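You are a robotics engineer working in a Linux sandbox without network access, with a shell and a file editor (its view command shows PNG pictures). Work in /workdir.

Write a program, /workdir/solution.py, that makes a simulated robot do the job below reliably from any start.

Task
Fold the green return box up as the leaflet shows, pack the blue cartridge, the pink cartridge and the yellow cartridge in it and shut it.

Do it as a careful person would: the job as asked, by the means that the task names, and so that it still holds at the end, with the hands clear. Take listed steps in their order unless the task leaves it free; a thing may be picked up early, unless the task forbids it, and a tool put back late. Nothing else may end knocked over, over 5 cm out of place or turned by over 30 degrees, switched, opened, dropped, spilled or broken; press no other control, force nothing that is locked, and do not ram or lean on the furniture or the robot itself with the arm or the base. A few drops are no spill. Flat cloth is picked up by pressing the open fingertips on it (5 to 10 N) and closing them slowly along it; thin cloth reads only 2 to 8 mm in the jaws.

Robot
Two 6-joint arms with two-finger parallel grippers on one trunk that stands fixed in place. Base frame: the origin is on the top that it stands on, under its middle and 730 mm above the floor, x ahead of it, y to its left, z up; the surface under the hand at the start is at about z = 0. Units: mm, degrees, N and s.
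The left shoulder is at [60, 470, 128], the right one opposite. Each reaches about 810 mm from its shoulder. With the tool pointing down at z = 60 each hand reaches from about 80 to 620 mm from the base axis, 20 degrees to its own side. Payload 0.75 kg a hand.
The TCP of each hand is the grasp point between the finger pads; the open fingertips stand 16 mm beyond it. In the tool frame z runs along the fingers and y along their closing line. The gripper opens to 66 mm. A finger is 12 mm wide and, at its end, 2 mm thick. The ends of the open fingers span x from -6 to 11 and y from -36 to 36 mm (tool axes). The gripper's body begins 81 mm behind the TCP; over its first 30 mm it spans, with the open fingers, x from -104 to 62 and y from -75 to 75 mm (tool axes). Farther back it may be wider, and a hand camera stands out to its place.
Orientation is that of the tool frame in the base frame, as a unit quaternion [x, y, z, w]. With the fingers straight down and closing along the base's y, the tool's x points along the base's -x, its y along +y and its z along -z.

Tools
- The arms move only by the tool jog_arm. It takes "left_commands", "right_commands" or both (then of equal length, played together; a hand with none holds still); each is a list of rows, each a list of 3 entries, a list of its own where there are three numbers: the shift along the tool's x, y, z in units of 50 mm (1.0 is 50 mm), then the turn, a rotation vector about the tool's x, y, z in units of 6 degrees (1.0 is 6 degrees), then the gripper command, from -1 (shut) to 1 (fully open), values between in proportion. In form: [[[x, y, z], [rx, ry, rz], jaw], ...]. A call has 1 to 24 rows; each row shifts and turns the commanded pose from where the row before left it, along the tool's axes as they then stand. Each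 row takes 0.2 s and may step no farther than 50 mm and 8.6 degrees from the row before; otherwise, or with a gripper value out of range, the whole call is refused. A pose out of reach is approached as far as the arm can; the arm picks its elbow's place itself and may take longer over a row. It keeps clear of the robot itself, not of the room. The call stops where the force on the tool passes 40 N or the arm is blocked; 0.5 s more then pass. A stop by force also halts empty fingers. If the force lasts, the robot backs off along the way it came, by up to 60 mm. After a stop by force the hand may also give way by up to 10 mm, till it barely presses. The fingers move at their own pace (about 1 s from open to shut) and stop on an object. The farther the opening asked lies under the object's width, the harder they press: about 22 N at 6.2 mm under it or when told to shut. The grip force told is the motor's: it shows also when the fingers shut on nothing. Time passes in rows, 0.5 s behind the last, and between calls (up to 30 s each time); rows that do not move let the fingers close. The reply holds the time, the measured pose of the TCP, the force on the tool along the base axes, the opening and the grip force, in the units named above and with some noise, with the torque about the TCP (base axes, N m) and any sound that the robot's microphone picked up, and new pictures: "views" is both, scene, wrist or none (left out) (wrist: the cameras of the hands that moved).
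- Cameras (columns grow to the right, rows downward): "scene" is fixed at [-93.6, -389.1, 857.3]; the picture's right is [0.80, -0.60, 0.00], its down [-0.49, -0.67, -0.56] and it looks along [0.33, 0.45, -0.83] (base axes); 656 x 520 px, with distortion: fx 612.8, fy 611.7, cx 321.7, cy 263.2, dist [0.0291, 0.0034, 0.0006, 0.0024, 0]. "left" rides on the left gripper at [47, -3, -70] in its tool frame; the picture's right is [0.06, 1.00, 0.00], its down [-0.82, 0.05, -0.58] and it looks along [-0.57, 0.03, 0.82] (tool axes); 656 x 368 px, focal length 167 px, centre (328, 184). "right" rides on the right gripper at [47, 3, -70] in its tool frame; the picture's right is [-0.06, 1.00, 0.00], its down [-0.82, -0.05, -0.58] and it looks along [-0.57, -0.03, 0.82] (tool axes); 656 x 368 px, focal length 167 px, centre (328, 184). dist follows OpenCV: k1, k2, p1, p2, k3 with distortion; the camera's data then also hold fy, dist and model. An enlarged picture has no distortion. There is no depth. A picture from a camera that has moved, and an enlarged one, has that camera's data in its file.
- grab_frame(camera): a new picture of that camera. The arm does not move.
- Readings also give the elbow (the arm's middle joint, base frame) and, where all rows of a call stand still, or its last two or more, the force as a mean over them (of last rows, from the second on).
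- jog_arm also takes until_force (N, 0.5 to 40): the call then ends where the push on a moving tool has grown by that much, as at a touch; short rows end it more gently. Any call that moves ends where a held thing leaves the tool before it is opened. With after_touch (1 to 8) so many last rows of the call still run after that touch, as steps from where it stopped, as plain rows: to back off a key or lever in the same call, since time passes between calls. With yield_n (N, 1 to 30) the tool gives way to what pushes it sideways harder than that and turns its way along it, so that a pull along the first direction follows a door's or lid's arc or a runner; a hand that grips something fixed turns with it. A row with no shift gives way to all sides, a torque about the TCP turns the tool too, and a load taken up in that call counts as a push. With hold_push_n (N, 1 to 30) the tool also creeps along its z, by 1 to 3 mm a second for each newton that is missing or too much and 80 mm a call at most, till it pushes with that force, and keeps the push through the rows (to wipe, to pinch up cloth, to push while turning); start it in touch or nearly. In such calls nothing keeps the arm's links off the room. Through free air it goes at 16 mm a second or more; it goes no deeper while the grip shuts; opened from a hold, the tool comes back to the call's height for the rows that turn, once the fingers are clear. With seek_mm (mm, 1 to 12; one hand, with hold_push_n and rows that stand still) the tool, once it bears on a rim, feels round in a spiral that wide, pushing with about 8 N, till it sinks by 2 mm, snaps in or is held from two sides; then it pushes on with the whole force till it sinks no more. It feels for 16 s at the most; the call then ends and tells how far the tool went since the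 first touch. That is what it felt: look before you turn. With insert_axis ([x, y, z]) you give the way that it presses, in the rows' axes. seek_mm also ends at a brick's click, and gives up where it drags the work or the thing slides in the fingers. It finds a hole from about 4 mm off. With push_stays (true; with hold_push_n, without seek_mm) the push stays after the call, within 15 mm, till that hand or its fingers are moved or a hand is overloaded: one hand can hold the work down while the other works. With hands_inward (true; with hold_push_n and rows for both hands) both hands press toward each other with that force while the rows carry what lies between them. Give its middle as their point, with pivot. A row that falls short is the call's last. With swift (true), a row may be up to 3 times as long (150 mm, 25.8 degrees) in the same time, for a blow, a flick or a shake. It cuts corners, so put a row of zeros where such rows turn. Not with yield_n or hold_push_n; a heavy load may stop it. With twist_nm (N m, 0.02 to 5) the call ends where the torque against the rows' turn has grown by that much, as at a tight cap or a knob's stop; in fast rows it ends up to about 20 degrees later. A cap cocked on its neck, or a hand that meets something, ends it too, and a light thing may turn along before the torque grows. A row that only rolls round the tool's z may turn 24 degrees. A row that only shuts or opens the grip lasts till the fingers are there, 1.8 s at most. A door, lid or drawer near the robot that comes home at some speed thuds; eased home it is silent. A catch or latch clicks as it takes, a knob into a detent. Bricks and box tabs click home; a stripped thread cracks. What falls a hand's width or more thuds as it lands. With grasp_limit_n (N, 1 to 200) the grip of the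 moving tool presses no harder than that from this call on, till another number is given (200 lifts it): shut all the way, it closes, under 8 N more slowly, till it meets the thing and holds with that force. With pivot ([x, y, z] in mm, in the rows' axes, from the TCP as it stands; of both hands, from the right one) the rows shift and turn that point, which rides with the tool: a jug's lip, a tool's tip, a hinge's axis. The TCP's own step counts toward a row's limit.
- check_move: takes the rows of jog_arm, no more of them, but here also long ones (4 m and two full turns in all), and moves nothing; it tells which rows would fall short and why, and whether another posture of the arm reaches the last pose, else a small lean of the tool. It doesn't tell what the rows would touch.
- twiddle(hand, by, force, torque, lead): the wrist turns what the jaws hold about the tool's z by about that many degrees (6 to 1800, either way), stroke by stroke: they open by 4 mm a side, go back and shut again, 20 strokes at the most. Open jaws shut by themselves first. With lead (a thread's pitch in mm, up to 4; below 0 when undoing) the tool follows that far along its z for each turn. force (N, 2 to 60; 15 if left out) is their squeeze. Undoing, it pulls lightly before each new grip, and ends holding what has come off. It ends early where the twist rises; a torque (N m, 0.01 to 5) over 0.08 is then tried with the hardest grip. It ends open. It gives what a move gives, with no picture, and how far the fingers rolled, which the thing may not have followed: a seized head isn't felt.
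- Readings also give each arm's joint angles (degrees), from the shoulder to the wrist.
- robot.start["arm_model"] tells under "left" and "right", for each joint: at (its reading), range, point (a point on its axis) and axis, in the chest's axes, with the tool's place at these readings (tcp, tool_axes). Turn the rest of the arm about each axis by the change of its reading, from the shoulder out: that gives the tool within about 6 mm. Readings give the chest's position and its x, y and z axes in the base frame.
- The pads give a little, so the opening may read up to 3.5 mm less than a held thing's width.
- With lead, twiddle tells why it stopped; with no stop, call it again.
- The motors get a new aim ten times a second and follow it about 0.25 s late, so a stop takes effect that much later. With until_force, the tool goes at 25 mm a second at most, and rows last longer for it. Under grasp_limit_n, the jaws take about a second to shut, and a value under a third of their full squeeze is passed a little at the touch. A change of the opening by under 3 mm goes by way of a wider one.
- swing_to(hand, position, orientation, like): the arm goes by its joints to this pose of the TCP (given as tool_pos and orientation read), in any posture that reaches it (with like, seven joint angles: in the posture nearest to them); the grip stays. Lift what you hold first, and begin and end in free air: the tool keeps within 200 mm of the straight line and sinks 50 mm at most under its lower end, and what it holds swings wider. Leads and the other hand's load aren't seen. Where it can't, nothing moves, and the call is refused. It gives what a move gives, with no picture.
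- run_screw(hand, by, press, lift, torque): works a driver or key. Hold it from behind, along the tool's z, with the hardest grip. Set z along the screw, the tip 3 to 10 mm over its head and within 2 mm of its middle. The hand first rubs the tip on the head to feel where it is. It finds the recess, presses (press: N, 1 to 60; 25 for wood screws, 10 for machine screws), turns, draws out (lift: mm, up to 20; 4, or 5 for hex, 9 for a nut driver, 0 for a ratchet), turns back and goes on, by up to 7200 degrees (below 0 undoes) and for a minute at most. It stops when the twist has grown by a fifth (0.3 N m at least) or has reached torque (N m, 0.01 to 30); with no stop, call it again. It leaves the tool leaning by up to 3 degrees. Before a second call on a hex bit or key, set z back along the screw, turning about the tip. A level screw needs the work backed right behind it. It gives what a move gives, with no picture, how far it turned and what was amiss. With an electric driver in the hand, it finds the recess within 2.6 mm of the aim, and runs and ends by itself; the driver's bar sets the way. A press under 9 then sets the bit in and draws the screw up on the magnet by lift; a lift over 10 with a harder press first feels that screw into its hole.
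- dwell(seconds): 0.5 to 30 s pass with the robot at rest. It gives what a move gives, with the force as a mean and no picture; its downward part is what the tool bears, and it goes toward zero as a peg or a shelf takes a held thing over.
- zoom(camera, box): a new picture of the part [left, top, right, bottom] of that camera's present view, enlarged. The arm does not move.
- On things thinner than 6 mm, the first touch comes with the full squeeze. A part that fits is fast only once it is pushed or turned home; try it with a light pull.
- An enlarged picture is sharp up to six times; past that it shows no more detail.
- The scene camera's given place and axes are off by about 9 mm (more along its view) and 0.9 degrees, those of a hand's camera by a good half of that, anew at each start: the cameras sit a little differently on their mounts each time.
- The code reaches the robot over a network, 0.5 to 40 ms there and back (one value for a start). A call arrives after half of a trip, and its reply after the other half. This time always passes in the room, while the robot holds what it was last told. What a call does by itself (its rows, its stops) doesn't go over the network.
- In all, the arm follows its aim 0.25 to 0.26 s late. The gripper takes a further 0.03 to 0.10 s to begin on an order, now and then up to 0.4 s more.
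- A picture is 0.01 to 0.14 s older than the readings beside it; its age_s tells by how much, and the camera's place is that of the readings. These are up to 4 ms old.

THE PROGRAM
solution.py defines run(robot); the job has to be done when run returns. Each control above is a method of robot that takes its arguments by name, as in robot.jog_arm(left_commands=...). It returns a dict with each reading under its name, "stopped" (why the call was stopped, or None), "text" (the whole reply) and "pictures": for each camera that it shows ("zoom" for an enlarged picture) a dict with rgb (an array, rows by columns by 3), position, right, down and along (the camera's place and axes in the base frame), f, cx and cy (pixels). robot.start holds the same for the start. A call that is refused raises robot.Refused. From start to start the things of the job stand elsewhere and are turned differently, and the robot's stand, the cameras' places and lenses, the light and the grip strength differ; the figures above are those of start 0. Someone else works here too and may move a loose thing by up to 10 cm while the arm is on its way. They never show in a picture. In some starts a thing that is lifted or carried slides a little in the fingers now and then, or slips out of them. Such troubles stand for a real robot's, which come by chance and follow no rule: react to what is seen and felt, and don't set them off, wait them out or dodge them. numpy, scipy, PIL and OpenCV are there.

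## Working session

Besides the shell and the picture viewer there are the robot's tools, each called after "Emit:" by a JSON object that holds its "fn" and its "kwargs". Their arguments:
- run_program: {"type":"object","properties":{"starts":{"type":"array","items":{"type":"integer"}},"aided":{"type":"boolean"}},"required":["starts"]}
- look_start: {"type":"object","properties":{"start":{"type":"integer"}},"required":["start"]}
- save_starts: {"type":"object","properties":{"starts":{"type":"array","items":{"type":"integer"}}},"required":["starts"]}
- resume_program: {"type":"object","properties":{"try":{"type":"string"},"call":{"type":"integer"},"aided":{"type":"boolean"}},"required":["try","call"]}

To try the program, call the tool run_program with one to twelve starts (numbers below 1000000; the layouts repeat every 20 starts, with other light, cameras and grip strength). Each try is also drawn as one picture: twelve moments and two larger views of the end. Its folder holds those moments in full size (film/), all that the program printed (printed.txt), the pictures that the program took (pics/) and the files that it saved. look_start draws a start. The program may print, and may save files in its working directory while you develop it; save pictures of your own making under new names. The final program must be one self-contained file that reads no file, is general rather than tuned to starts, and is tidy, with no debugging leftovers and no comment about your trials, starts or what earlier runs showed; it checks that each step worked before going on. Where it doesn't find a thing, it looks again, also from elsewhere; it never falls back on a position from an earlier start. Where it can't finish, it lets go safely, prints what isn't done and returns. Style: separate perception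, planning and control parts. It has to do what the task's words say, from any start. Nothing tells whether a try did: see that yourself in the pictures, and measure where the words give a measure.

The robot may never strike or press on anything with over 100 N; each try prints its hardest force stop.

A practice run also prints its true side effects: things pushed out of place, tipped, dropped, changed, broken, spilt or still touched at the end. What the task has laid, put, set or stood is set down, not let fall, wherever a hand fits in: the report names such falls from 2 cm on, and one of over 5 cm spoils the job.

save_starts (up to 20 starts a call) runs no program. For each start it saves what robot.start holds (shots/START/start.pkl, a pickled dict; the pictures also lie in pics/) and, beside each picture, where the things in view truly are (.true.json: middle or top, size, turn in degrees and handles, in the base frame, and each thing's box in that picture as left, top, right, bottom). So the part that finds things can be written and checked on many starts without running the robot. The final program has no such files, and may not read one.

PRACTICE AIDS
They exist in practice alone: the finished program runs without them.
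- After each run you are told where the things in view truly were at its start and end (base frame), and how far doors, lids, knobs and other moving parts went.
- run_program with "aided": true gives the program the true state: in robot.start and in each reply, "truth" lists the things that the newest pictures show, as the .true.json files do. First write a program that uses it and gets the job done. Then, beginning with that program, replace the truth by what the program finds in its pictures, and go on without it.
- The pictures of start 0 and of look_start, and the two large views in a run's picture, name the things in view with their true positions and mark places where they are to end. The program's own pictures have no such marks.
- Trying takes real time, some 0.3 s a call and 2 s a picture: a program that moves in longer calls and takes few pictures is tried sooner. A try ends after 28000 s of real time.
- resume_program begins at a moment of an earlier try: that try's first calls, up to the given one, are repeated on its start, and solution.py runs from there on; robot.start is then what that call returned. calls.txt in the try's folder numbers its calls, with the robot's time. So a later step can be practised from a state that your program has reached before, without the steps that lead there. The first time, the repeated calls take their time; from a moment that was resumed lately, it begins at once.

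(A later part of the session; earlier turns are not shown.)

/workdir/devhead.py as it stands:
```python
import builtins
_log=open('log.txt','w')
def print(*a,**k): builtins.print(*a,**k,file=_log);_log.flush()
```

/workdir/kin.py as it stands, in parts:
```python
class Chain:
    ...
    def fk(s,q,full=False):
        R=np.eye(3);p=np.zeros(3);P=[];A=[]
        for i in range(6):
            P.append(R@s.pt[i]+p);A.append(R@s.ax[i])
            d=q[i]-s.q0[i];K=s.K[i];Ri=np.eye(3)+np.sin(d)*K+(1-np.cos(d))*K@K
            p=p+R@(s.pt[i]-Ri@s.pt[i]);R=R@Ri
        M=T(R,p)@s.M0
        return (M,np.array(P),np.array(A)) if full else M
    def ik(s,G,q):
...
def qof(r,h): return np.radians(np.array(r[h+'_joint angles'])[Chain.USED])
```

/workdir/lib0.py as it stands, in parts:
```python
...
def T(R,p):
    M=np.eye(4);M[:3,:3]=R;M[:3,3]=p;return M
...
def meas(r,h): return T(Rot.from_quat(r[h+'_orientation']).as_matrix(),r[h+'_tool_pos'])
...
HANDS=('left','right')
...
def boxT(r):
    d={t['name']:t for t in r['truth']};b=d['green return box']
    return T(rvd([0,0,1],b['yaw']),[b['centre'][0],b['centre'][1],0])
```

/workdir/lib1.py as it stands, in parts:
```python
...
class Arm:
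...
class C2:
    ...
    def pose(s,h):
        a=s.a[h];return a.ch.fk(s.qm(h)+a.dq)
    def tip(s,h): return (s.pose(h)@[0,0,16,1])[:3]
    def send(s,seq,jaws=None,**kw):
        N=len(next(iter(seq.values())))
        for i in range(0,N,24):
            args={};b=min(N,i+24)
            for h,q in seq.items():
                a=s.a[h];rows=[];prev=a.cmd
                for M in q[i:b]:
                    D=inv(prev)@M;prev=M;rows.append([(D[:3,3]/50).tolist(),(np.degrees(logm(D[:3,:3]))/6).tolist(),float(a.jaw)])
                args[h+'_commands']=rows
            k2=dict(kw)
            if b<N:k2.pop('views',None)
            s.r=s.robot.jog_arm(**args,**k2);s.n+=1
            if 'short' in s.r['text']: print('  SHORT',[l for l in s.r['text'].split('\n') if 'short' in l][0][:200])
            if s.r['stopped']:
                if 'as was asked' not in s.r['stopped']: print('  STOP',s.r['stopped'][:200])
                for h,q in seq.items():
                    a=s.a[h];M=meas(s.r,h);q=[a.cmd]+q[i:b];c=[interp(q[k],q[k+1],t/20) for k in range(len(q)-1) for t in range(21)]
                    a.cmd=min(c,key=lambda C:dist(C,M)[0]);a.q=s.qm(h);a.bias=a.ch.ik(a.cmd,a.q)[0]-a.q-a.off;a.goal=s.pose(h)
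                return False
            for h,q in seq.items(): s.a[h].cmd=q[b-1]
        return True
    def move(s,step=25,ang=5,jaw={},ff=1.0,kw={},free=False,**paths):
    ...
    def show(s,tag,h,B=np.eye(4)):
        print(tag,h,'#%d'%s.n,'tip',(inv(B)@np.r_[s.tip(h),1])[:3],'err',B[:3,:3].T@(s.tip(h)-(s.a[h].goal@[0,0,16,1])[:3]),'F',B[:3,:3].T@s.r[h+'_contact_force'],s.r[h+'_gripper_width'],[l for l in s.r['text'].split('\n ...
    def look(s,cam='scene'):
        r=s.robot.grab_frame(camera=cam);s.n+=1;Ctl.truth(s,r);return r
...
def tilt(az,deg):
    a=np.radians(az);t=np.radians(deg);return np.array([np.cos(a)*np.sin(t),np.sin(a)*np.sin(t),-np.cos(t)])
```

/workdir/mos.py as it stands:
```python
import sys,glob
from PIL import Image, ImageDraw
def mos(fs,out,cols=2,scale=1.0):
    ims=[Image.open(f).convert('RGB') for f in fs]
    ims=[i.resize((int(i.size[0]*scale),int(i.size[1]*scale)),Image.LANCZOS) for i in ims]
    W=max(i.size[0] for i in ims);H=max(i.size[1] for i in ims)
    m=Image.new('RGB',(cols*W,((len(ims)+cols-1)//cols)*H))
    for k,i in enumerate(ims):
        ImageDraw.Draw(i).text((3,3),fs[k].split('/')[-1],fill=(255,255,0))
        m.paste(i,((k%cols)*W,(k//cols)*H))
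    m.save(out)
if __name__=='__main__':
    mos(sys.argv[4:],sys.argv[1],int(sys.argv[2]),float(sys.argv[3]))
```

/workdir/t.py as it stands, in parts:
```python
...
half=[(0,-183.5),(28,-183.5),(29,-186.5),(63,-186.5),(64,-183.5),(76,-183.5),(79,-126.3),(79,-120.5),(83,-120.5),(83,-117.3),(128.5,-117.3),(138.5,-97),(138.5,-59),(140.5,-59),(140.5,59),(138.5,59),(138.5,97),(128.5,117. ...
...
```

View /workdir/v/a.png

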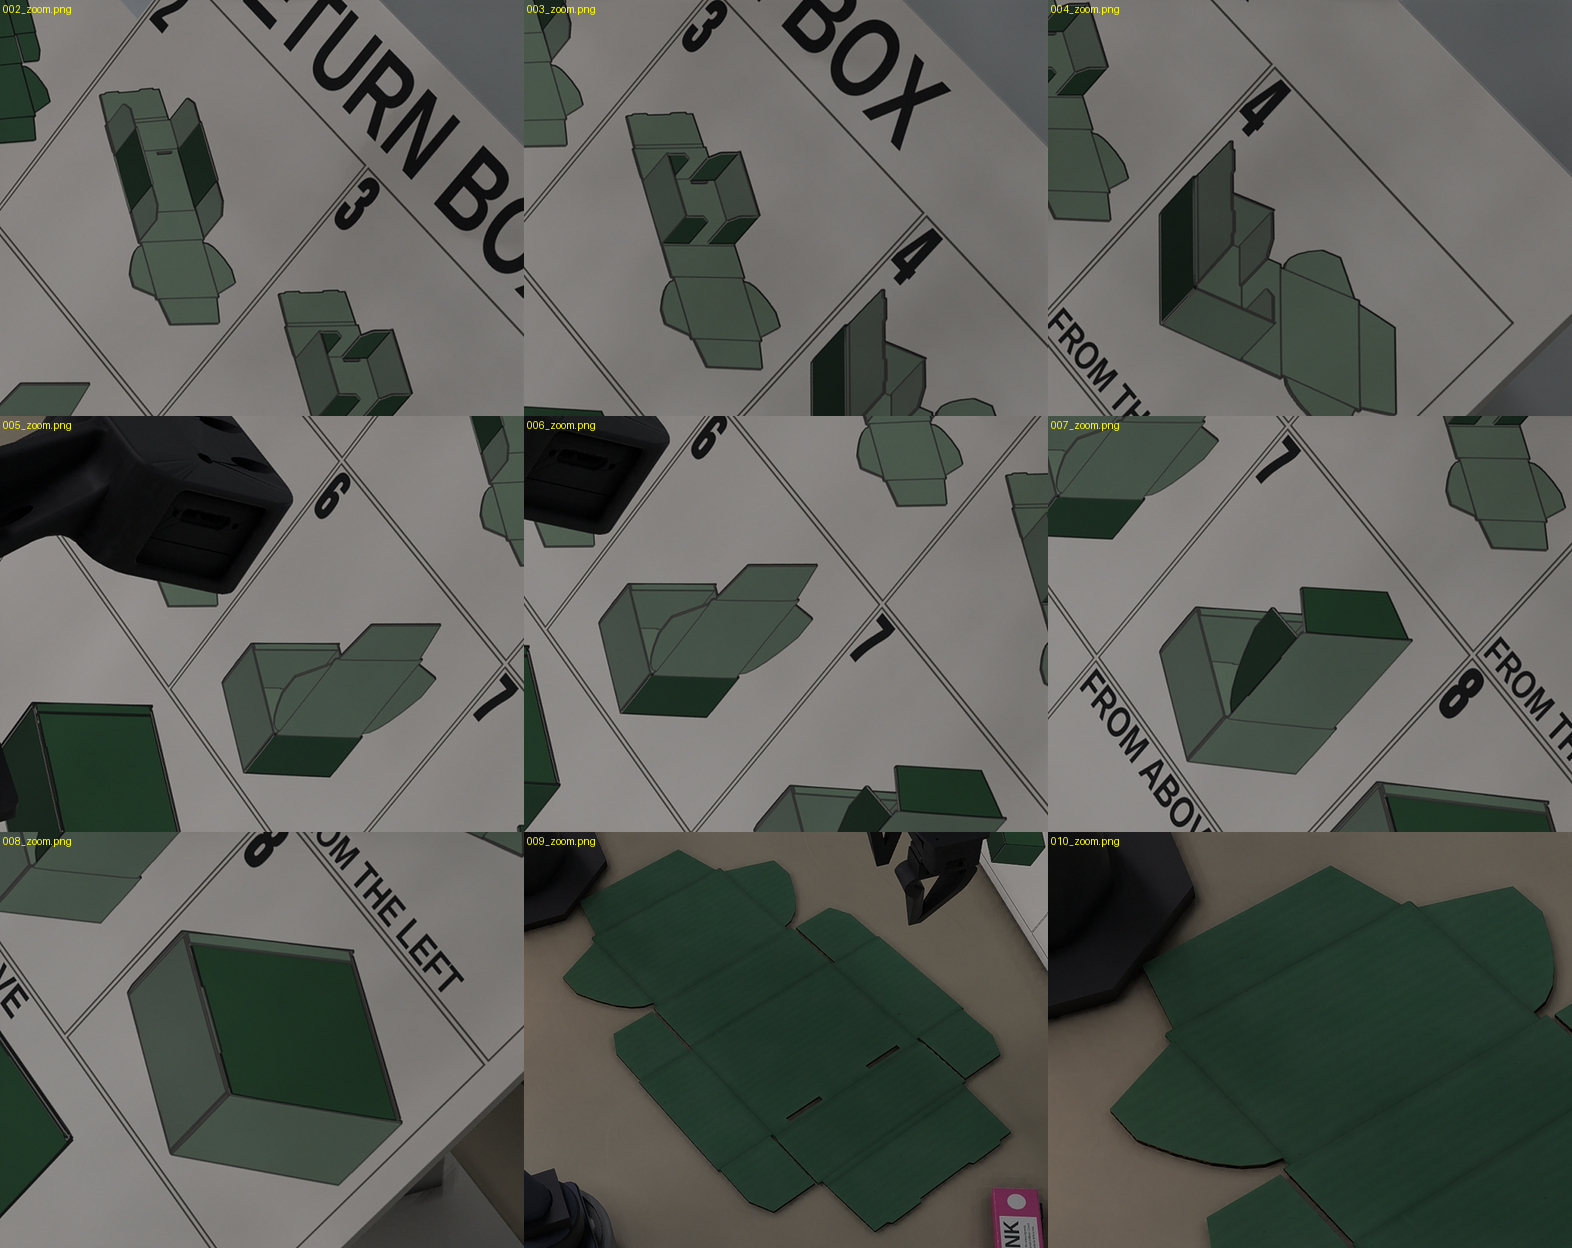

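```bash
cd /workdir && cat > lay.py <<'E'
import json,pickle,numpy as np,cv2,glob
from t import half
S=0.33
ims=[]
for s in range(20):
    im=np.full((330,400,3),255,'u1')
    P=lambda p:(np.array([200-np.array(p)[...,1]*S,290-np.array(p)[...,0]*S]).T).astype('i4')
    th={}
    for f in glob.glob(f'shots/{s}/pics/*.true.json'):
        for t in json.load(open(f))['things']: th[t['name']]=t
    st=pickle.load(open(f'shots/{s}/start.pkl','rb'))
    for n,t in th.items():
        if 'yaw' in t and 'centre' in t:
            a=np.radians(t['yaw']);R=np.array([[np.cos(a),-np.sin(a)],[np.sin(a),np.cos(a)]])
            if n=='green return box': q=np.array(half+[(-x,y) for x,y in half[::-1]])
            else: q=np.array([[1,1],[1,-1],[-1,-1],[-1,1]])*np.array(t['size'][:2])/2
            col={'green return box':(0,150,0),'blue cartridge':(255,0,0),'pink cartridge':(200,0,255),'yellow cartridge':(0,180,220)}.get(n,(80,80,80))
            cv2.polylines(im,[P(q@R.T+t['centre'][:2])],True,col,1)
    for h in('left','right'):
        p=np.array(st['arm_model'][h]['point'][0])[:2];cv2.circle(im,tuple(P(p).tolist()),int(65*S),(0,0,0),1);cv2.circle(im,tuple(P(p).tolist()),int(600*S),(200,200,200),1)
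    cv2.circle(im,(200,290),15,(0,0,0),1)
    c=st['pictures']['scene']['position'];cv2.circle(im,tuple(P(np.array(c[:2])).tolist()),3,(0,0,255),-1)
    cv2.putText(im,str(s),(3,15),0,0.5,(0,0,0));cv2.rectangle(im,(0,0),(399,329),(0,0,0))
    ims.append(im);print(s,np.round(c),st['arm_model']['left']['point'][0],st['chest position'],th['leaflet']['centre'] if 'leaflet' in th else None,th['leaflet']['yaw'] if 'leaflet' in th else None)
cv2.imwrite('v/a.png',np.vstack([np.hstack(ims[i:i+4]) for i in range(0,20,4)]))
print(st['arm_model']['left'])
E
python lay.py
```

```text
0 [ -94. -389.  857.] [60.0, 470.0, -48.0] [-0.1, -0.2, 128.1] [550.0, 201.0, 133.0] -88.0
1 [  17. -469.  823.] [60.0, 470.0, -48.0] [-0.0, -0.1, 127.8] [605.0, 168.0, 133.0] -93.0
2 [-312.  792. 1525.] [60.0, 470.0, -48.0] [-0.1, 0.1, 127.9] [602.0, 117.0, 133.0] -89.0
3 [-135. -570. 1102.] [60.0, 470.0, -48.0] [-0.2, 0.1, 128.2] [514.0, 120.0, 133.0] -90.0
4 [-156. -297.  750.] [60.0, 470.0, -48.0] [-0.0, -0.1, 128.1] [588.0, 192.0, 133.0] -92.0
5 [-116. -146. 1336.] [60.0, 470.0, -48.0] [0.1, -0.0, 127.9] None None
6 [ -1. 201. 981.] [60.0, 470.0, -48.0] [-0.1, 0.1, 128.0] None None
7 [-504. -636.  845.] [60.0, 470.0, -48.0] [0.0, 0.1, 128.0] [568.0, 192.0, 133.0] -91.0
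8 [ 230. -635.  586.] [60.0, 470.0, -48.0] [-0.0, -0.0, 127.9] [572.0, 243.0, 133.0] -77.0
9 [-660. -530.  858.] [60.0, 470.0, -48.0] [-0.0, 0.0, 127.8] [566.0, 114.0, 133.0] -102.0
10 [-165. -353.  845.] [60.0, 470.0, -48.0] [-0.1, -0.1, 127.9] [448.0, 250.0, 133.0] -92.0
11 [-230. -444.  678.] [60.0, 470.0, -48.0] [-0.0, -0.1, 128.0] [582.0, 293.0, 133.0] -96.0
12 [-176. -571.  639.] [60.0, 470.0, -48.0] [0.0, -0.1, 128.1] [513.0, 152.0, 133.0] -91.0
13 [ -73. -444.  767.] [60.0, 470.0, -48.0] [-0.1, -0.1, 128.0] [598.0, 319.0, 133.0] -88.0
14 [-269.  790. 1028.] [60.0, 470.0, -48.0] [0.0, -0.1, 127.8] [613.0, 800.0, 133.0] -90.0
15 [-402. -367.  682.] [60.0, 470.0, -48.0] [-0.1, 0.1, 128.0] [423.0, 99.0, 133.0] -98.0
16 [-536. -472.  982.] [60.0, 470.0, -48.0] [0.2, -0.0, 128.0] [555.0, 201.0, 133.0] -91.0
17 [-460.  891.  847.] [60.0, 470.0, -48.0] [0.1, 0.1, 128.0] [608.0, 239.0, 133.0] -91.0
18 [ -52. -458.  745.] [60.0, 470.0, -48.0] [-0.3, 0.1, 128.0] [545.0, 180.0, 133.0] -88.0
19 [-156. -402.  814.] [60.0, 470.0, -48.0] [0.0, 0.0, 128.0] [553.0, 123.0, 133.0] -91.0
{'at': [57.04, 51.08, 0.0, 13.0, 0.09, 117.19, 56.57], 'range': [[-175.0, 175.0], [-104.0, 70.0], [0.0, 0.0], [2.0, 178.0], [-175.0, 175.0], [-105.0, 126.0], [-175.0, 175.0]], 'point': [[60.0, 470.0, -48.0], [60.0, 470.0, 0.0], [60.0, 470.0, 0.0], [207.3, 242.8, 142.2], [305.2, 91.8, 229.6], [354.1, 16.4, 273.3], [352.7, 18.2, 168.6]], 'axis': [[0.0, 0.0, -1.0], [0.8391, 0.544, 0.0], [0.0, 0.0, 0.0], [0.8391, 0.544, 0.0], [-0.4893, 0.7547, -0.4371], [0.8394, 0.5434, -0.0014], [0.0133, -0.0179, 0.9998]], 'slides': [False, False, False, False, False, False, False], 'tcp': [351.6, 19.9, 73.6], 'tool_axes': [[-0.9999, 0.0081, 0.0126], [0.0084, 0.9998, 0.0178], [-0.0125, 0.0179, -0.9998]]}
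```

View /workdir/v/a.png

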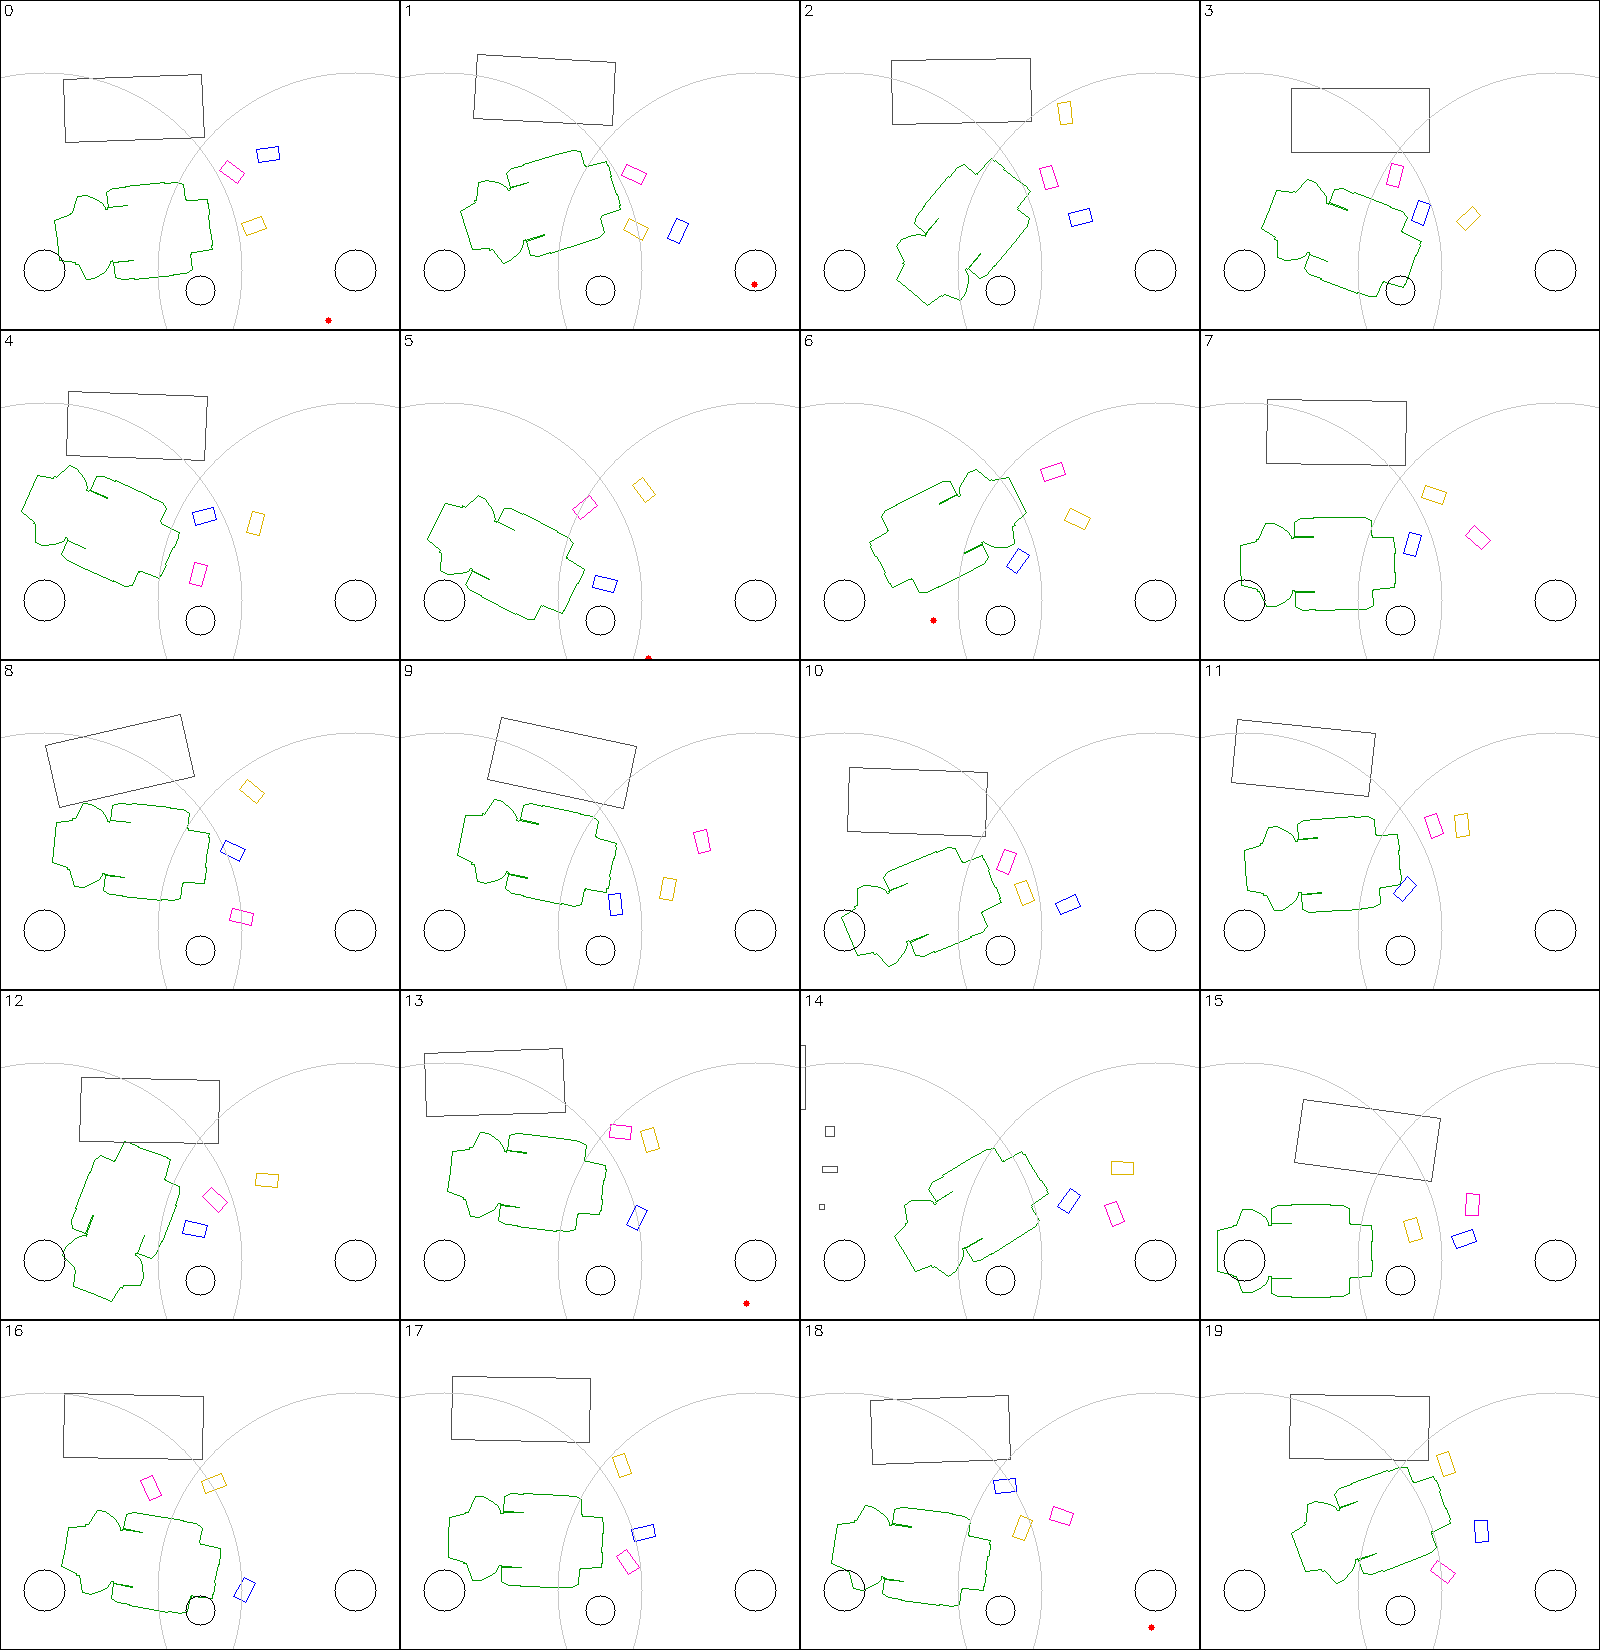

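```bash
cd /workdir && python mos.py v/a.png 3 0.8 shots/{15,7,10,3,16,12}/pics/000_scene.png
```

```text
(no output)
```

View /workdir/v/a.png

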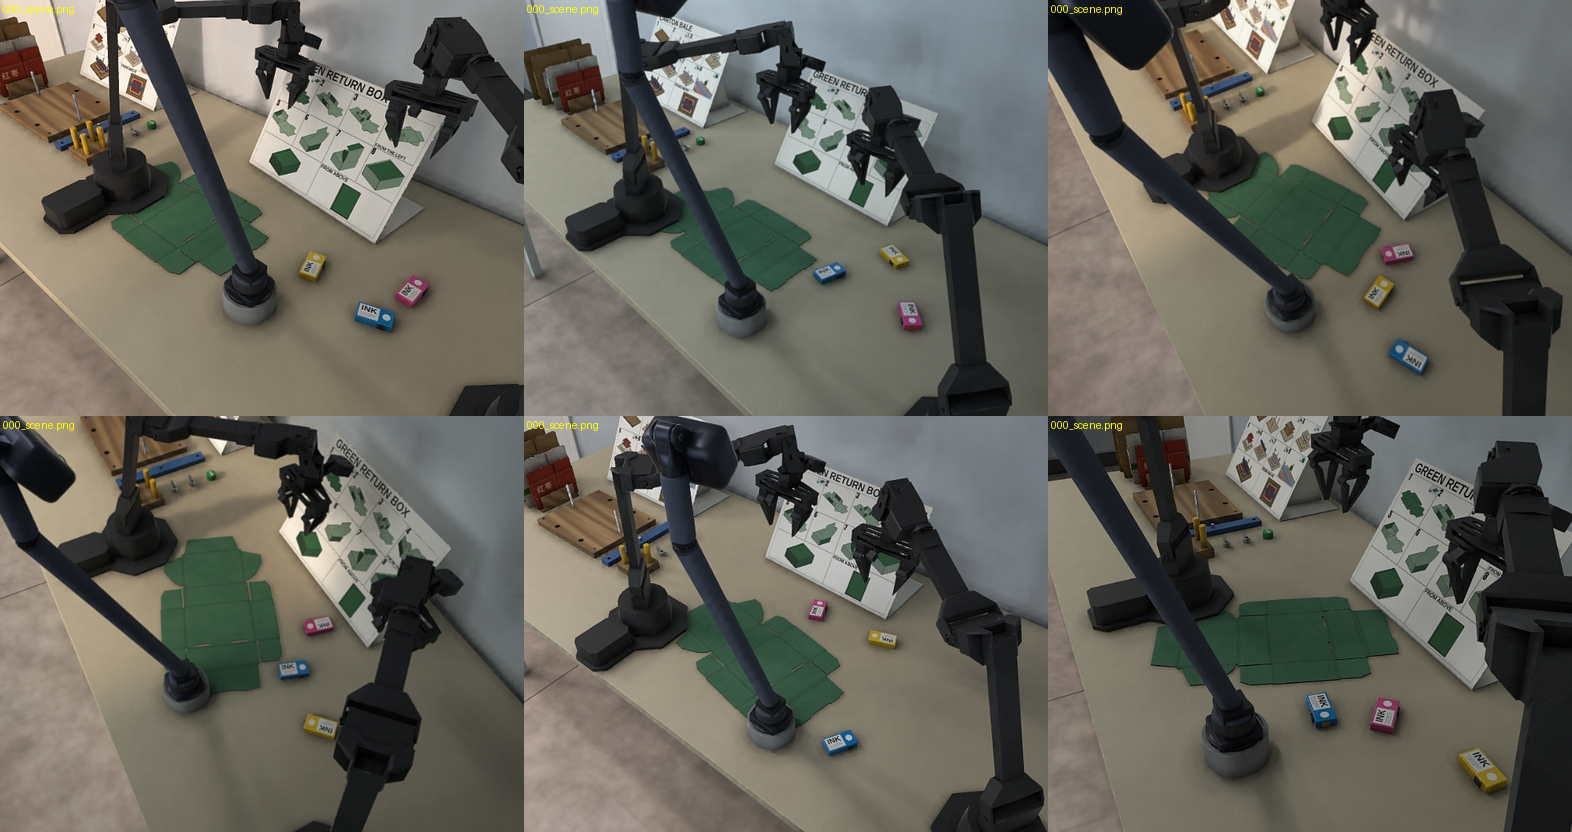

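```bash
cd /workdir
cat t3.py | head -30; ls runs/*/*.pkl; python - <<'E'
from lib0 import *
exec(open('kin.py').read())
np.set_printoptions(precision=2)
st,data=pickle.load(open('runs/005_start13/cal.pkl','rb'))
print(data[0][2]['text'][:1500])
for h in HANDS:
    ch=Chain(st,h);E=[];Tq=[]
    for hh,cmd,r in data:
        if hh!=h: continue
        qm=ch.ik(meas(r,h),qof(r,h))[0];qc=ch.ik(cmd,qm)[0]
        M,P,A=ch.fk(qm,True)
        tau=np.cross(A,(M[:3,3]-P)/1000)@np.array(r[h+'_contact_force'])+A@np.array(r[h+'_torque'])
        E.append(np.degrees(qc-qm));Tq.append(tau)
    E=np.array(E);Tq=np.array(Tq)
    for j in range(6):
        k=np.polyfit(E[:,j],Tq[:,j],1);print(h,j,k,'res',np.std(np.polyval(k,E[:,j])-Tq[:,j]).round(3),'sd',Tq[:,j].std().round(3))
E
```

```text
from lib0 import *
exec(open('kin.py').read())
st,data=pickle.load(open('runs/005_start13/cal.pkl','rb'))
ch=Chain(st,'left');np.set_printoptions(precision=2);qp=None
for h,cmd,r in data[:14]:
    q=qof(r,h);qc,e=ch.ik(cmd@inv(meas(r,h))@ch.fk(q),q)
    print(np.degrees(q-qc),np.degrees(q-qp).round() if qp is not None else '');qp=q
runs/005_start13/cal.pkl
runs/008_start1/f.pkl
runs/012_start13/f.pkl
clock: 4.8
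left_tool_pos: [234.8, 197.6, 140.7]
left_orientation: [0.042, 0.994, -0.054, -0.083]
left_contact_force: [-0.7, 2.2, 0.6]
left_torque: [0.06, 0.03, -0.12]
left_gripper_width: 66.0
left_grasp_force: 0.1
left_joint angles: [50.3, -3.2, 0.0, 111.5, 11.8, 73.8, 41.9]
left_elbow: [87.3, 436.0, 433.4]
right_tool_pos: [330.6, -329.2, 245.8]
right_orientation: [0.001, 1.0, 0.003, -0.001]
right_contact_force: [4.5, 2.8, 3.6]
right_torque: [-0.02, -0.09, -0.08]
right_gripper_width: 66.1
right_grasp_force: 0.1
right_joint angles: [27.3, -10.2, 0.0, 98.0, 0.3, 92.3, 27.3]
right_elbow: [65.8, -466.7, 433.5]
left joints allow a turn about the tool's z of: [210.0, -130.0]
chest position: [-0.1, -0.1, 128.0]
chest axes: [[1.0, 0.0, 0.0], [0.0, 1.0, 0.0], [0.0, 0.0, 1.0]]
left 0 [-0.96  0.04] res 0.346 sd 0.47
left 1 [-0.47  0.33] res 0.459 sd 0.535
left 2 [-2.68 -0.34] res 0.758 sd 1.511
left 3 [-0.05 -0.03] res 0.203 sd 0.205
left 4 [1.25 0.41] res 0.622 sd 0.814
left 5 [-0.03 -0.02] res 0.077 sd 0.08
right 0 [0.   0.06] res 0.54 sd 0.541
right 1 [0.   0.33] res 0.501 sd 0.502
right 2 [0.06 1.61] res 1.87 sd 2.221
right 3 [0.   0.01] res 0.228 sd 0.236
right 4 [0.   0.22] res 1.397 sd 1.398
right 5 [-0.    0.08] res 0.119 sd 0.128
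```

```bash
cd /workdir && cat > dev.py <<'E'
class Counted:
    def __init__(s,robot,n): s._r=robot;s.n=n;s.start=robot.start;s.Refused=robot.Refused
    def __getattr__(s,k):
        f=getattr(s._r,k)
        def g(**kw):
            s.n+=1;return f(**kw)
        return g
def phases(robot,make,steps,resume=None,upto=None):
    import os
    if resume:
        n,state=pickle.load(open(f'/workdir/runs/{resume[0]}/{resume[1]}.ck','rb'));rb=Counted(robot,n);c=make(rb,state)
        steps=steps[[f.__name__ for f in steps].index(resume[1])+1:]
    else: rb=Counted(robot,0);c=make(rb,None)
    for f in steps:
        f(c);pickle.dump((rb.n,c.state()),open(f.__name__+'.ck','wb'));print('CK',f.__name__,rb.n,'t',c.r['clock'])
        if f.__name__==upto: break
class X(C2):
    def __init__(s,robot,state):
        if state: s.robot=robot;s.r=robot.start;s.__dict__.update(state)
        else:
            C2.__init__(s,robot);s.B=boxT(s.r)
            s.a['left'].dq=np.radians([0.28,-0.05,0.11,-1.13,-0.18,1.5]);s.a['right'].dq=np.radians([-0.19,0.12,-0.44,-0.08,1.04,-2.5])
            for h in HANDS: s.a[h].goal=s.pose(h)
    def state(s): return dict(a=s.a,n=s.n,B=s.B)
    def bt(s,p,z,y,off=(2.5,0,16)): return s.B@tip(p,z,y,off)
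    def see(s,cam='scene',upd=True):
        r=s.look(cam)
        if upd and any(t['name']=='green return box' for t in r['truth']): s.B=boxT(r)
        return r
    def sh(s,tag,h): s.show(tag,h,s.B)
    def down(s,h): return (s.a[h].cmd[:3,:3].T@[0,0,-1]).tolist()
    def press(s,h,f,path=None,n=4,step=10,**kw):
        k=dict(hold_push_n=f,insert_axis=s.down(h),**kw)
        if path is None: s.send({h:[s.a[h].cmd]*n},**k)
        else: s.move(step=step,kw=k,**{h:path})
        print('   ',[l for l in s.r['text'].split('\n') if not l.startswith(('left','right','chest','clock','truth'))][:3])
    def rec(s,h):
        a=s.a[h];qm=s.qm(h);s.log=getattr(s,'log',[])+[(h,a.ch.ik(a.cmd,qm)[0],qm,s.r[h+'_contact_force'],s.r[h+'_torque'])];pickle.dump(s.log,open('rec.pkl','wb'))
def up(G,d): return T(np.eye(3),[0,0,d])@G
DOWN=[0,0,-1]
E
cat > mk <<'E'
#!/bin/bash
cd /workdir; cat devhead.py lib0.py kin.py lib1.py dev.py $1 > solution.py; python -c "import ast;ast.parse(open('solution.py').read())"
E
chmod +x mk
cat > e1.py <<'E'
def stiff(c):
    for h,p in(('left',[150,200,0]),('right',[250,-250,0])):
        for z in (DOWN,tilt(0,30),tilt(90,30)):
            G=tip(p,z,[0,1,0]) if h=='right' else tip([100,200,0],z,[0,1,0])
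            c.move(free=True,jaw={h:-1},**{h:up(G,40)});c.move(free=True,step=5,**{h:up(G,5)});c.rec(h)
            for d in(-3,-6,-10):
                c.move(step=2,**{h:up(G,d)});c.rec(h)
            for d in([4,0],[0,4],[-4,0],[0,-4],[0,0]):
                c.move(step=2,**{h:T(np.eye(3),d+[-10])@G});c.rec(h)
            c.move(**{h:up(G,40)})
        c.move(**{h:up(G,200)})
def drag(c):
    c.see()
    H=lambda B,z:B@tip([0,0,z],DOWN,[0,1,0])
    c.move(left=H(c.B,100),jaw=dict(left=1),free=True);c.move(left=H(c.B,6),free=True,step=10)
    c.press('left',6);c.sh('pressed','left')
    for x,y in((200,60),(120,60),(200,60)):
        c.press('left',6,H(T(np.eye(3),[x,y,0]),6));c.sh('dragged','left');c.see()
    c.move(left=H(c.B,100),free=True);c.sh('up','left');c.see()
def run(robot): phases(robot,X,[stiff,drag])
E
./mk e1.py
```

```text
(no output)
```

Emit:
{"fn": "run_program", "kwargs": {"starts": [13], "aided": true}}

```text
start 13: the program crashed; ended at 108 s after 68 calls; force stops 27, the hardest at 53 N; side effects: none; picture: runs/017_start13/film.png
truly, at the start (base frame, mm): green return box middle [295.0, 174.0, 2.0], turned -7.0 degrees; blue cartridge middle [189.0, -112.0, 8.0], turned 153.0 degrees; green return box inside top [295.0, 176.0, 3.0], turned -7.0 degrees; pink cartridge middle [448.0, -62.0, 8.0], turned 85.0 degrees; yellow cartridge middle [424.0, -152.0, 8.0], turned 16.0 degrees; green return box right side middle [404.0, 160.0, 2.0], turned to -0.0 degrees (shut 90.0, open 0.0); green return box right front ear middle [393.0, 73.0, 2.0], turned to -0.0 degrees (shut 90.0, open 0.0); green return box right back ear middle [415.0, 247.0, 2.0], turned to 0.0 degrees (shut 90.0, open 0.0); green return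 box front wall middle [283.0, 84.0, 2.0], turned to -0.0 degrees (shut 90.0, open 0.0); green return box back wall middle [306.0, 264.0, 2.0], turned to -0.0 degrees (shut 90.0, open 0.0); green return box wall top middle [279.0, 52.0, 2.0], turned to -0.0 degrees (shut 90.0, open 0.0); green return box inner wall middle [275.0, 20.0, 2.0], turned to -0.0 degrees (shut 90.0, open 0.0); green return box right lid wing middle [414.0, 340.0, 2.0], turned to 0.0 degrees (shut 90.0, open 0.0); green return box lid middle [316.0, 349.0, 2.0], turned to -0.0 degrees (shut 90.0, open 0.0); leaflet middle [598.0, 319.0, 133.0], turned -88.0 degrees; green return box left side middle [185.0, 187.0, 2.0], turned to -0.0 degrees (shut 90.0, open 0.0)
truly, at the end (base frame, mm): green return box middle [295.0, 174.0, 2.0], turned -7.0 degrees; blue cartridge middle [189.0, -112.0, 8.0], turned 153.0 degrees; green return box inside top [295.0, 176.0, 3.0], turned -7.0 degrees; pink cartridge middle [448.0, -62.0, 8.0], turned 85.0 degrees; yellow cartridge middle [424.0, -152.0, 8.0], turned 16.0 degrees; green return box left side middle [185.0, 187.0, 2.0], turned to -0.0 degrees (shut 90.0, open 0.0); green return box left front ear middle [174.0, 100.0, 2.0], turned to -0.0 degrees (shut 90.0, open 0.0); green return box left back ear middle [196.0, 274.0, 2.0], turned to 0.0 degrees (shut 90.0, open 0.0); green return box front wall middle [283.0, 84.0, 2.0], turned to -0.0 degrees (shut 90.0, open 0.0); green return box left lid wing middle [219.0, 364.0, 2.0], turned to 0.0 degrees (shut 90.0, open 0.0); green return box wall top middle [279.0, 52.0, 2.0], turned to -0.0 degrees (shut 90.0, open 0.0); green return box back wall middle [306.0, 264.0, 2.0], turned to -0.0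 degrees (shut 90.0, open 0.0); green return box inner wall middle [275.0, 20.0, 2.0], turned to -0.0 degrees (shut 90.0, open 0.0); green return box lid middle [316.0, 349.0, 2.0], turned to -0.0 degrees (shut 90.0, open 0.0); green return box right side middle [404.0, 160.0, 2.0], turned to -0.0 degrees (shut 90.0, open 0.0); green return box right front ear middle [393.0, 73.0, 2.0], turned to -0.0 degrees (shut 90.0, open 0.0)
truly, parts that move: green return box right side turns from 90 (shut) to 0 (open) degrees: -0 at the start, -0 to -0 on the way, -0 at the end; green return box right front ear turns from 90 (shut) to 0 (open) degrees: -0 at the start, -0 to -0 on the way, -0 at the end; green return box right back ear turns from 90 (shut) to 0 (open) degrees: 0 at the start, 0 to 0 on the way, 0 at the end; green return box front wall turns from 90 (shut) to 0 (open) degrees: -0 at the start, -0 to -0 on the way, -0 at the end; green return box back wall turns from 90 (shut) to 0 (open) degrees: -0 at the start, -0 to -0 on the way, -0 at the end; green return box wall top turns from 90 (shut) to 0 (open) degrees: -0 at the start, -0 to -0 on the way, -0 at the end; green return box inner wall turns from 90 (shut) to 0 (open) degrees: -0 at the start, -0 to -0 on the way, -0 at the end; green return box right lid wing turns from 90 (shut) to 0 (open) degrees: 0 at the start, 0 to 0 on the way, 0 at the end
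Traceback (most recent call last):
  File "solution.py", line 231, in run
    def run(robot): phases(robot,X,[stiff,drag])
                    ~~~~~~^^^^^^^^^^^^^^^^^^^^^^
  File "solution.py", line 186, in phases
    f(c);pickle.dump((rb.n,c.state()),open(f.__name__+'.ck','wb'));print('CK',f.__name__,rb.n,'t',c.r['clock'])
         ~~~~~~~~~~~^^^^^^^^^^^^^^^^^^^^^^^^^^^^^^^^^^^^^^^^^^^^^^
_pickle.PicklingError: Can't pickle <class '<run_path>.Arm'>: import of module '<run_path>' failed
```

```bash
cd /workdir && ./lg | cut -c1-700; tail -3 $(./last)/calls.txt
```

```text
 STOP stopped in row 2 (left hand): the force on the tool passed its limit at 48 N (the readings are from after the stop); the commanded pose is now the measured one
 STOP stopped in row 7 (left hand): the force on the tool passed its limit at 44 N (the readings are from after the stop); the commanded pose is now the measured one
 STOP stopped in row 3 (left hand): the force on the tool passed its limit at 43 N (the readings are from after the stop); the commanded pose is now the measured one
 STOP stopped in row 7 (left hand): the force on the tool passed its limit at 41 N (the readings are from after the stop); the commanded pose is now the measured one
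 STOP stopped in row 6 (left hand): the force on the tool passed its limit at 45 N (the readings are from after the stop); the commanded pose is now the measured one
 STOP stopped in row 2 (left hand): the force on the tool passed its limit at 46 N (the readings are from after the stop); the commanded pose is now the measured one
 STOP stopped in row 8 (left hand): the force on the tool passed its limit at 45 N (the readings are from after the stop); the commanded pose is now the measured one
 STOP stopped in row 9 (left hand): the force on the tool passed its limit at 46 N (the readings are from after the stop); the commanded pose is now the measured one
 STOP stopped in row 9 (left hand): the force on the tool passed its limit at 44 N (the readings are from after the stop); the commanded pose is now the measured one
 STOP stopped in row 9 (left hand): the force on the tool passed its limit at 42 N (the readings are from after the stop); the commanded pose is now the measured one
 STOP stopped in row 8 (left hand): the force on the tool passed its limit at 43 N (the readings are from after the stop); the commanded pose is now the measured one
 STOP stopped in row 8 (left hand): the force on the tool passed its limit at 46 N (the readings are from after the stop); the commanded pose is now the measured one
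 STOP stopped in row 2 (right hand): the force on the tool passed its limit at 45 N (the readings are from after the stop); the commanded pose is now the measured one
 STOP stopped in row 5 (right hand): the force on the tool passed its limit at 42 N (the readings are from after the stop); the commanded pose is now the measured one
 STOP stopped in row 6 (right hand): the force on the tool passed its limit at 45 N (the readings are from after the stop); the commanded pose is now the measured one
 STOP stopped in row 7 (right hand): the force on the tool passed its limit at 49 N (the readings are from after the stop); the commanded pose is now the measured one
 STOP stopped in row 7 (right hand): the force on the tool passed its limit at 48 N (the readings are from after the stop); the commanded pose is now the measured one
 STOP stopped in row 7 (right hand): the force on the tool passed its limit at 46 N (the readings are from after the stop); the commanded pose is now the measured one
 STOP stopped in row 8 (right hand): the force on the tool passed its limit at 43 N (the readings are from after the stop); the commanded pose is now the measured one
 STOP stopped in row 8 (right hand): the force on the tool passed its limit at 47 N (the readings are from after the stop); the commanded pose is now the measured one
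 STOP stopped in row 7 (right hand): the force on the tool passed its limit at 42 N (the readings are from after the stop); the commanded pose is now the measured one
 STOP stopped in row 2 (right hand): the force on the tool passed its limit at 43 N (the readings are from after the stop); the commanded pose is now the measured one
 STOP stopped in row 7 (right hand): the force on the tool passed its limit at 53 N (the readings are from after the stop); the commanded pose is now the measured one
 STOP stopped in row 7 (right hand): the force on the tool passed its limit at 46 N (the readings are from after the stop); the commanded pose is now the measured one
 STOP stopped in row 6 (right hand): the force on the tool passed its limit at 47 N (the readings are from after the stop); the commanded pose is now the measured one
 STOP stopped in row 7 (right hand): the force on the tool passed its limit at 48 N (the readings are from after the stop); the commanded pose is now the measured one
 STOP stopped in row 2 (right hand): the force on the tool passed its limit at 43 N (the readings are from after the stop); the commanded pose is now the measured one
66 104.9 s jog_arm
67 105.8 s jog_arm
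68 107.8 s jog_arm
```

```bash
cd /workdir && cat > t5.py <<'E'
from lib0 import *
import sys
exec(open('kin.py').read())
np.set_printoptions(precision=2)
st=pickle.load(open('shots/13/start.pkl','rb'))
for h,qc,qm,F,Tq in pickle.load(open(sys.argv[1]+'/rec.pkl','rb'))[:30]:
    ch=Chain(st,h);M,P,A=ch.fk(qm,True)
    tau=np.cross(A,(M[:3,3]-P)/1000)@np.array(F)+A@np.array(Tq)
    print(h[0],(M@[0,0,16,1])[:3].round(1),(ch.fk(qc)[:3,3]-M[:3,3]).round(1),F,np.degrees(qc-qm),tau)
E
python t5.py $(./last)
```

```text
l [ 98.7 200.2   5.7] [-4.4  2.3 -2.9] [0.4, -0.9, 2.7] [ 0.1   0.37  0.33  1.39 -0.01 -0.62] [-0.03 -0.77 -0.9  -0.07 -0.12 -0.04]
l [ 97.1 200.    1.3] [-2.9  2.2 -6.8] [-0.2, 4.0, 23.5] [-0.07  1.08  0.48  1.19 -0.84 -0.98] [-0.07 -5.59 -2.99  0.05  1.18 -0.02]
l [ 97.2 200.    1.3] [-3.   2.3 -9.8] [-1.6, 7.7, 34.6] [-0.03  1.63  0.59  1.17 -1.38 -0.93] [ 0.06 -8.08 -3.67  0.35  2.06  0.09]
l [ 97.2 201.6   1.5] [ -3.    0.8 -10. ] [0.7, 2.5, 0.6] [-0.02  1.71  0.54  1.25 -1.75 -0.75] [-0.19  0.18  0.93 -0.22  0.55 -0.09]
l [ 97.3 200.6   1.4] [-3.3  1.7 -9.9] [-0.1, 0.4, 0.4] [ 0.38  1.69  0.53  0.54 -1.47  0.27] [ 0.09 -0.18 -0.04 -0.04 -0.03 -0.08]
l [ 97.3 200.5   1.3] [ -2.2   5.1 -20.9] [-0.5, 7.7, 33.9] [ 0.43  3.42  1.35 -0.17 -3.37  0.88] [-0.07 -7.81 -3.56  0.14  2.03 -0.07]
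l [ 97.4 200.5   1.4] [ -5.   -1.4 -18.6] [1.1, 1.2, 0.3] [ 0.94  3.62  0.38  0.34 -3.18  0.66] [-0.36 -0.06  0.26 -0.18  0.11  0.02]
l [ 97.4 199.4   1.3] [ -5.1  -0.3 -18.5] [0.0, -1.0, 0.6] [ 1.29  3.51  0.49 -0.36 -3.03  1.62] [ 0.1  -0.31 -0.57  0.02 -0.23 -0.06]
l [ 97.5 199.5   1.4] [ -5.   -0.4 -18.6] [-0.1, 1.0, -0.2] [ 0.85  3.6   0.41  0.45 -2.94  0.61] [-0.    0.09  0.38  0.01  0.13 -0.01]
l [ 98.4 204.    4.8] [ -6.    2.6 -21.9] [-1.0, 2.7, 10.8] [ 0.79  4.28  0.14 -0.01 -2.51  2.  ] [ 0.21 -2.45 -0.85 -0.19  0.91 -0.05]
l [ 98.5 204.    4.7] [ -5.3   2.  -30.4] [-5.3, 12.2, 36.2] [ 0.21  5.88  0.07 -0.14 -4.01  2.41] [ 1.09 -7.53 -1.4  -0.33  3.85 -0.24]
l [ 98.4 204.1   4.9] [ -5.2   1.9 -30.5] [0.1, 1.9, 2.6] [ 0.04  5.86  0.02  0.09 -4.1   1.94] [-0.03 -0.55  0.22  0.08  0.3  -0.01]
l [ 98.5 204.    5. ] [ -5.2   2.  -30.6] [0.5, 1.5, 2.5] [-0.04  5.8   0.06  0.2  -4.2   1.8 ] [-0.13 -0.49  0.18 -0.02  0.35 -0.04]
l [ 98.5 203.9   5. ] [ -5.2   2.1 -30.6] [0.5, 0.9, 2.4] [-0.04  5.79  0.08  0.2  -4.21  1.81] [-0.07 -0.54 -0.05 -0.1   0.22 -0.07]
l [ 98.6 203.8   4.9] [ -5.3   2.1 -30.5] [0.3, 1.7, 3.0] [-0.26  5.76 -0.09  0.7  -4.16  1.28] [-0.05 -0.58  0.18 -0.02  0.38 -0.07]
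l [ 98.7 203.8   5.1] [ -5.3   2.2 -30.6] [2.0, 2.6, 1.3] [-0.34  5.47  0.22  0.6  -4.65  0.79] [-0.52 -0.04  0.96 -0.05  0.6  -0.06]
l [ 98.7 203.6   5.1] [ -5.3   2.4 -30.6] [1.7, 0.8, 1.0] [-0.31  5.4   0.33  0.52 -4.75  1.38] [-0.38 -0.18  0.26 -0.17  0.24 -0.07]
l [ 98.9 203.3   5.1] [ -5.5   2.6 -30.6] [0.9, 2.1, 2.8] [-0.38  5.7  -0.11  1.07 -4.16  0.75] [-0.15 -0.48  0.43 -0.11  0.49 -0.13]
l [ 98.6 199.1   5.9] [ -3.6   5.3 -34.1] [0.5, -0.4, 2.5] [-0.38  5.84  0.22  1.39 -2.89 -0.73] [-0.04 -0.68 -0.41 -0.12  0.24 -0.09]
l [ 98.2 199.1   2.3] [ -4.1   6.7 -39. ] [-0.4, -0.5, 13.2] [-0.25  6.6   0.33  1.32 -3.46 -0.99] [ 0.13 -3.57 -1.62  0.06  1.42 -0.03]
l [ 98.2 198.8   2.1] [ -4.1   7.3 -41.8] [0.2, -0.1, 22.2] [-0.24  6.99  0.43  1.26 -3.84 -1.05] [-0.09 -5.92 -2.47 -0.03  2.5  -0.04]
l [ 98.2 198.7   1.9] [ -4.    7.8 -45.5] [-1.5, 0.5, 28.9] [-0.24  7.48  0.58  1.23 -4.48 -1.02] [ 0.39 -7.68 -2.97  0.27  3.34 -0.08]
l [ 98.2 198.6   1.9] [  0.7   6.  -45. ] [-3.9, 7.2, 32.1] [-0.87  7.53  0.17  0.81 -4.4  -1.31] [ 0.67 -8.16 -1.13  0.67  4.5   0.05]
l [ 98.3 198.8   2.1] [ -7.1   8.4 -40.7] [0.9, -4.8, 20.2] [ 0.22  6.56  0.91  1.5  -4.06 -0.42] [-0.06 -5.92 -4.09 -0.05  1.39 -0.11]
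l [ 98.2 198.5   1.9] [-10.8   3.  -43.4] [1.7, 7.9, 28.3] [ 0.76  7.5  -0.24  1.97 -3.97 -0.12] [-0.64 -7.05 -0.6  -0.53  4.16 -0.24]
l [ 98.5 198.6   2. ] [ -3.1  -0.5 -43.9] [-1.8, 10.8, 29.3] [-0.34  7.54 -0.72  1.38 -4.38 -1.07] [ 0.06 -6.96  0.56  0.12  4.9  -0.05]
l [ 98.5 198.7   2. ] [ -3.3   5.1 -40.9] [-1.6, -1.6, 24.2] [-0.34  6.76  0.31  1.27 -4.11 -1.01] [ 0.41 -6.53 -3.14  0.4   2.54 -0.01]
r [ 250.5 -248.9    3.7] [-1.5 -4.7 -4.4] [-0.3, 2.0, 2.6] [-0.25  0.59  0.38 -0.26  0.19 -0.01] [ 0.35 -0.84 -1.04  0.31 -0.21  0.1 ]
r [ 250.5 -248.9   -0.2] [-2.2 -4.5 -8.3] [-2.2, -2.9, 18.9] [-0.03  1.14  0.68 -0.46 -0.68 -0.2 ] [-0.09 -4.86 -2.38 -0.02  0.92  0.02]
r [ 250.5 -249.    -0.3] [ -2.2  -4.4 -11.1] [-5.9, -4.6, 32.6] [-0.02  1.59  0.84 -0.46 -1.3  -0.19] [ 0.39 -8.21 -3.61  0.22  1.86  0.04]
```

```bash
cd /workdir
python - <<'E'
s=open('lib1.py').read()
a=s.index("                for h,q in seq.items():\n                    a=s.a[h];M=meas");b=s.index("                return False")
s=s[:a]+"                for h in seq:\n                    a=s.a[h];a.cmd=meas(s.r,h);a.q=s.qm(h);a.off=np.zeros(6);a.bias=np.zeros(6);a.goal=s.pose(h)\n"+s[b:]
open('lib1.py','w').write(s)
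s=open('dev.py').read()
s=s.replace("if state: s.robot=robot;s.r=robot.start;s.__dict__.update(state)","""if state:
            s.robot=robot;s.r=robot.start;s.__dict__.update(state)
            for h in HANDS:
                a=Arm(state['st'],h);a.__dict__.update(s.a[h]);s.a[h]=a""")
s=s.replace("C2.__init__(s,robot);s.B=boxT(s.r)","C2.__init__(s,robot);s.B=boxT(s.r);s.st={k:v for k,v in s.r.items() if k!='pictures'}")
s=s.replace("dict(a=s.a,n=s.n,B=s.B)","dict(a={h:{k:v for k,v in s.a[h].__dict__.items() if k!='ch'} for h in HANDS},n=s.n,B=s.B,st=s.st)")
open('dev.py','w').write(s)
E
sed -i 's/\[stiff,drag\]/[drag]/' e1.py; ./mk e1.py
```

```text
(no output)
```

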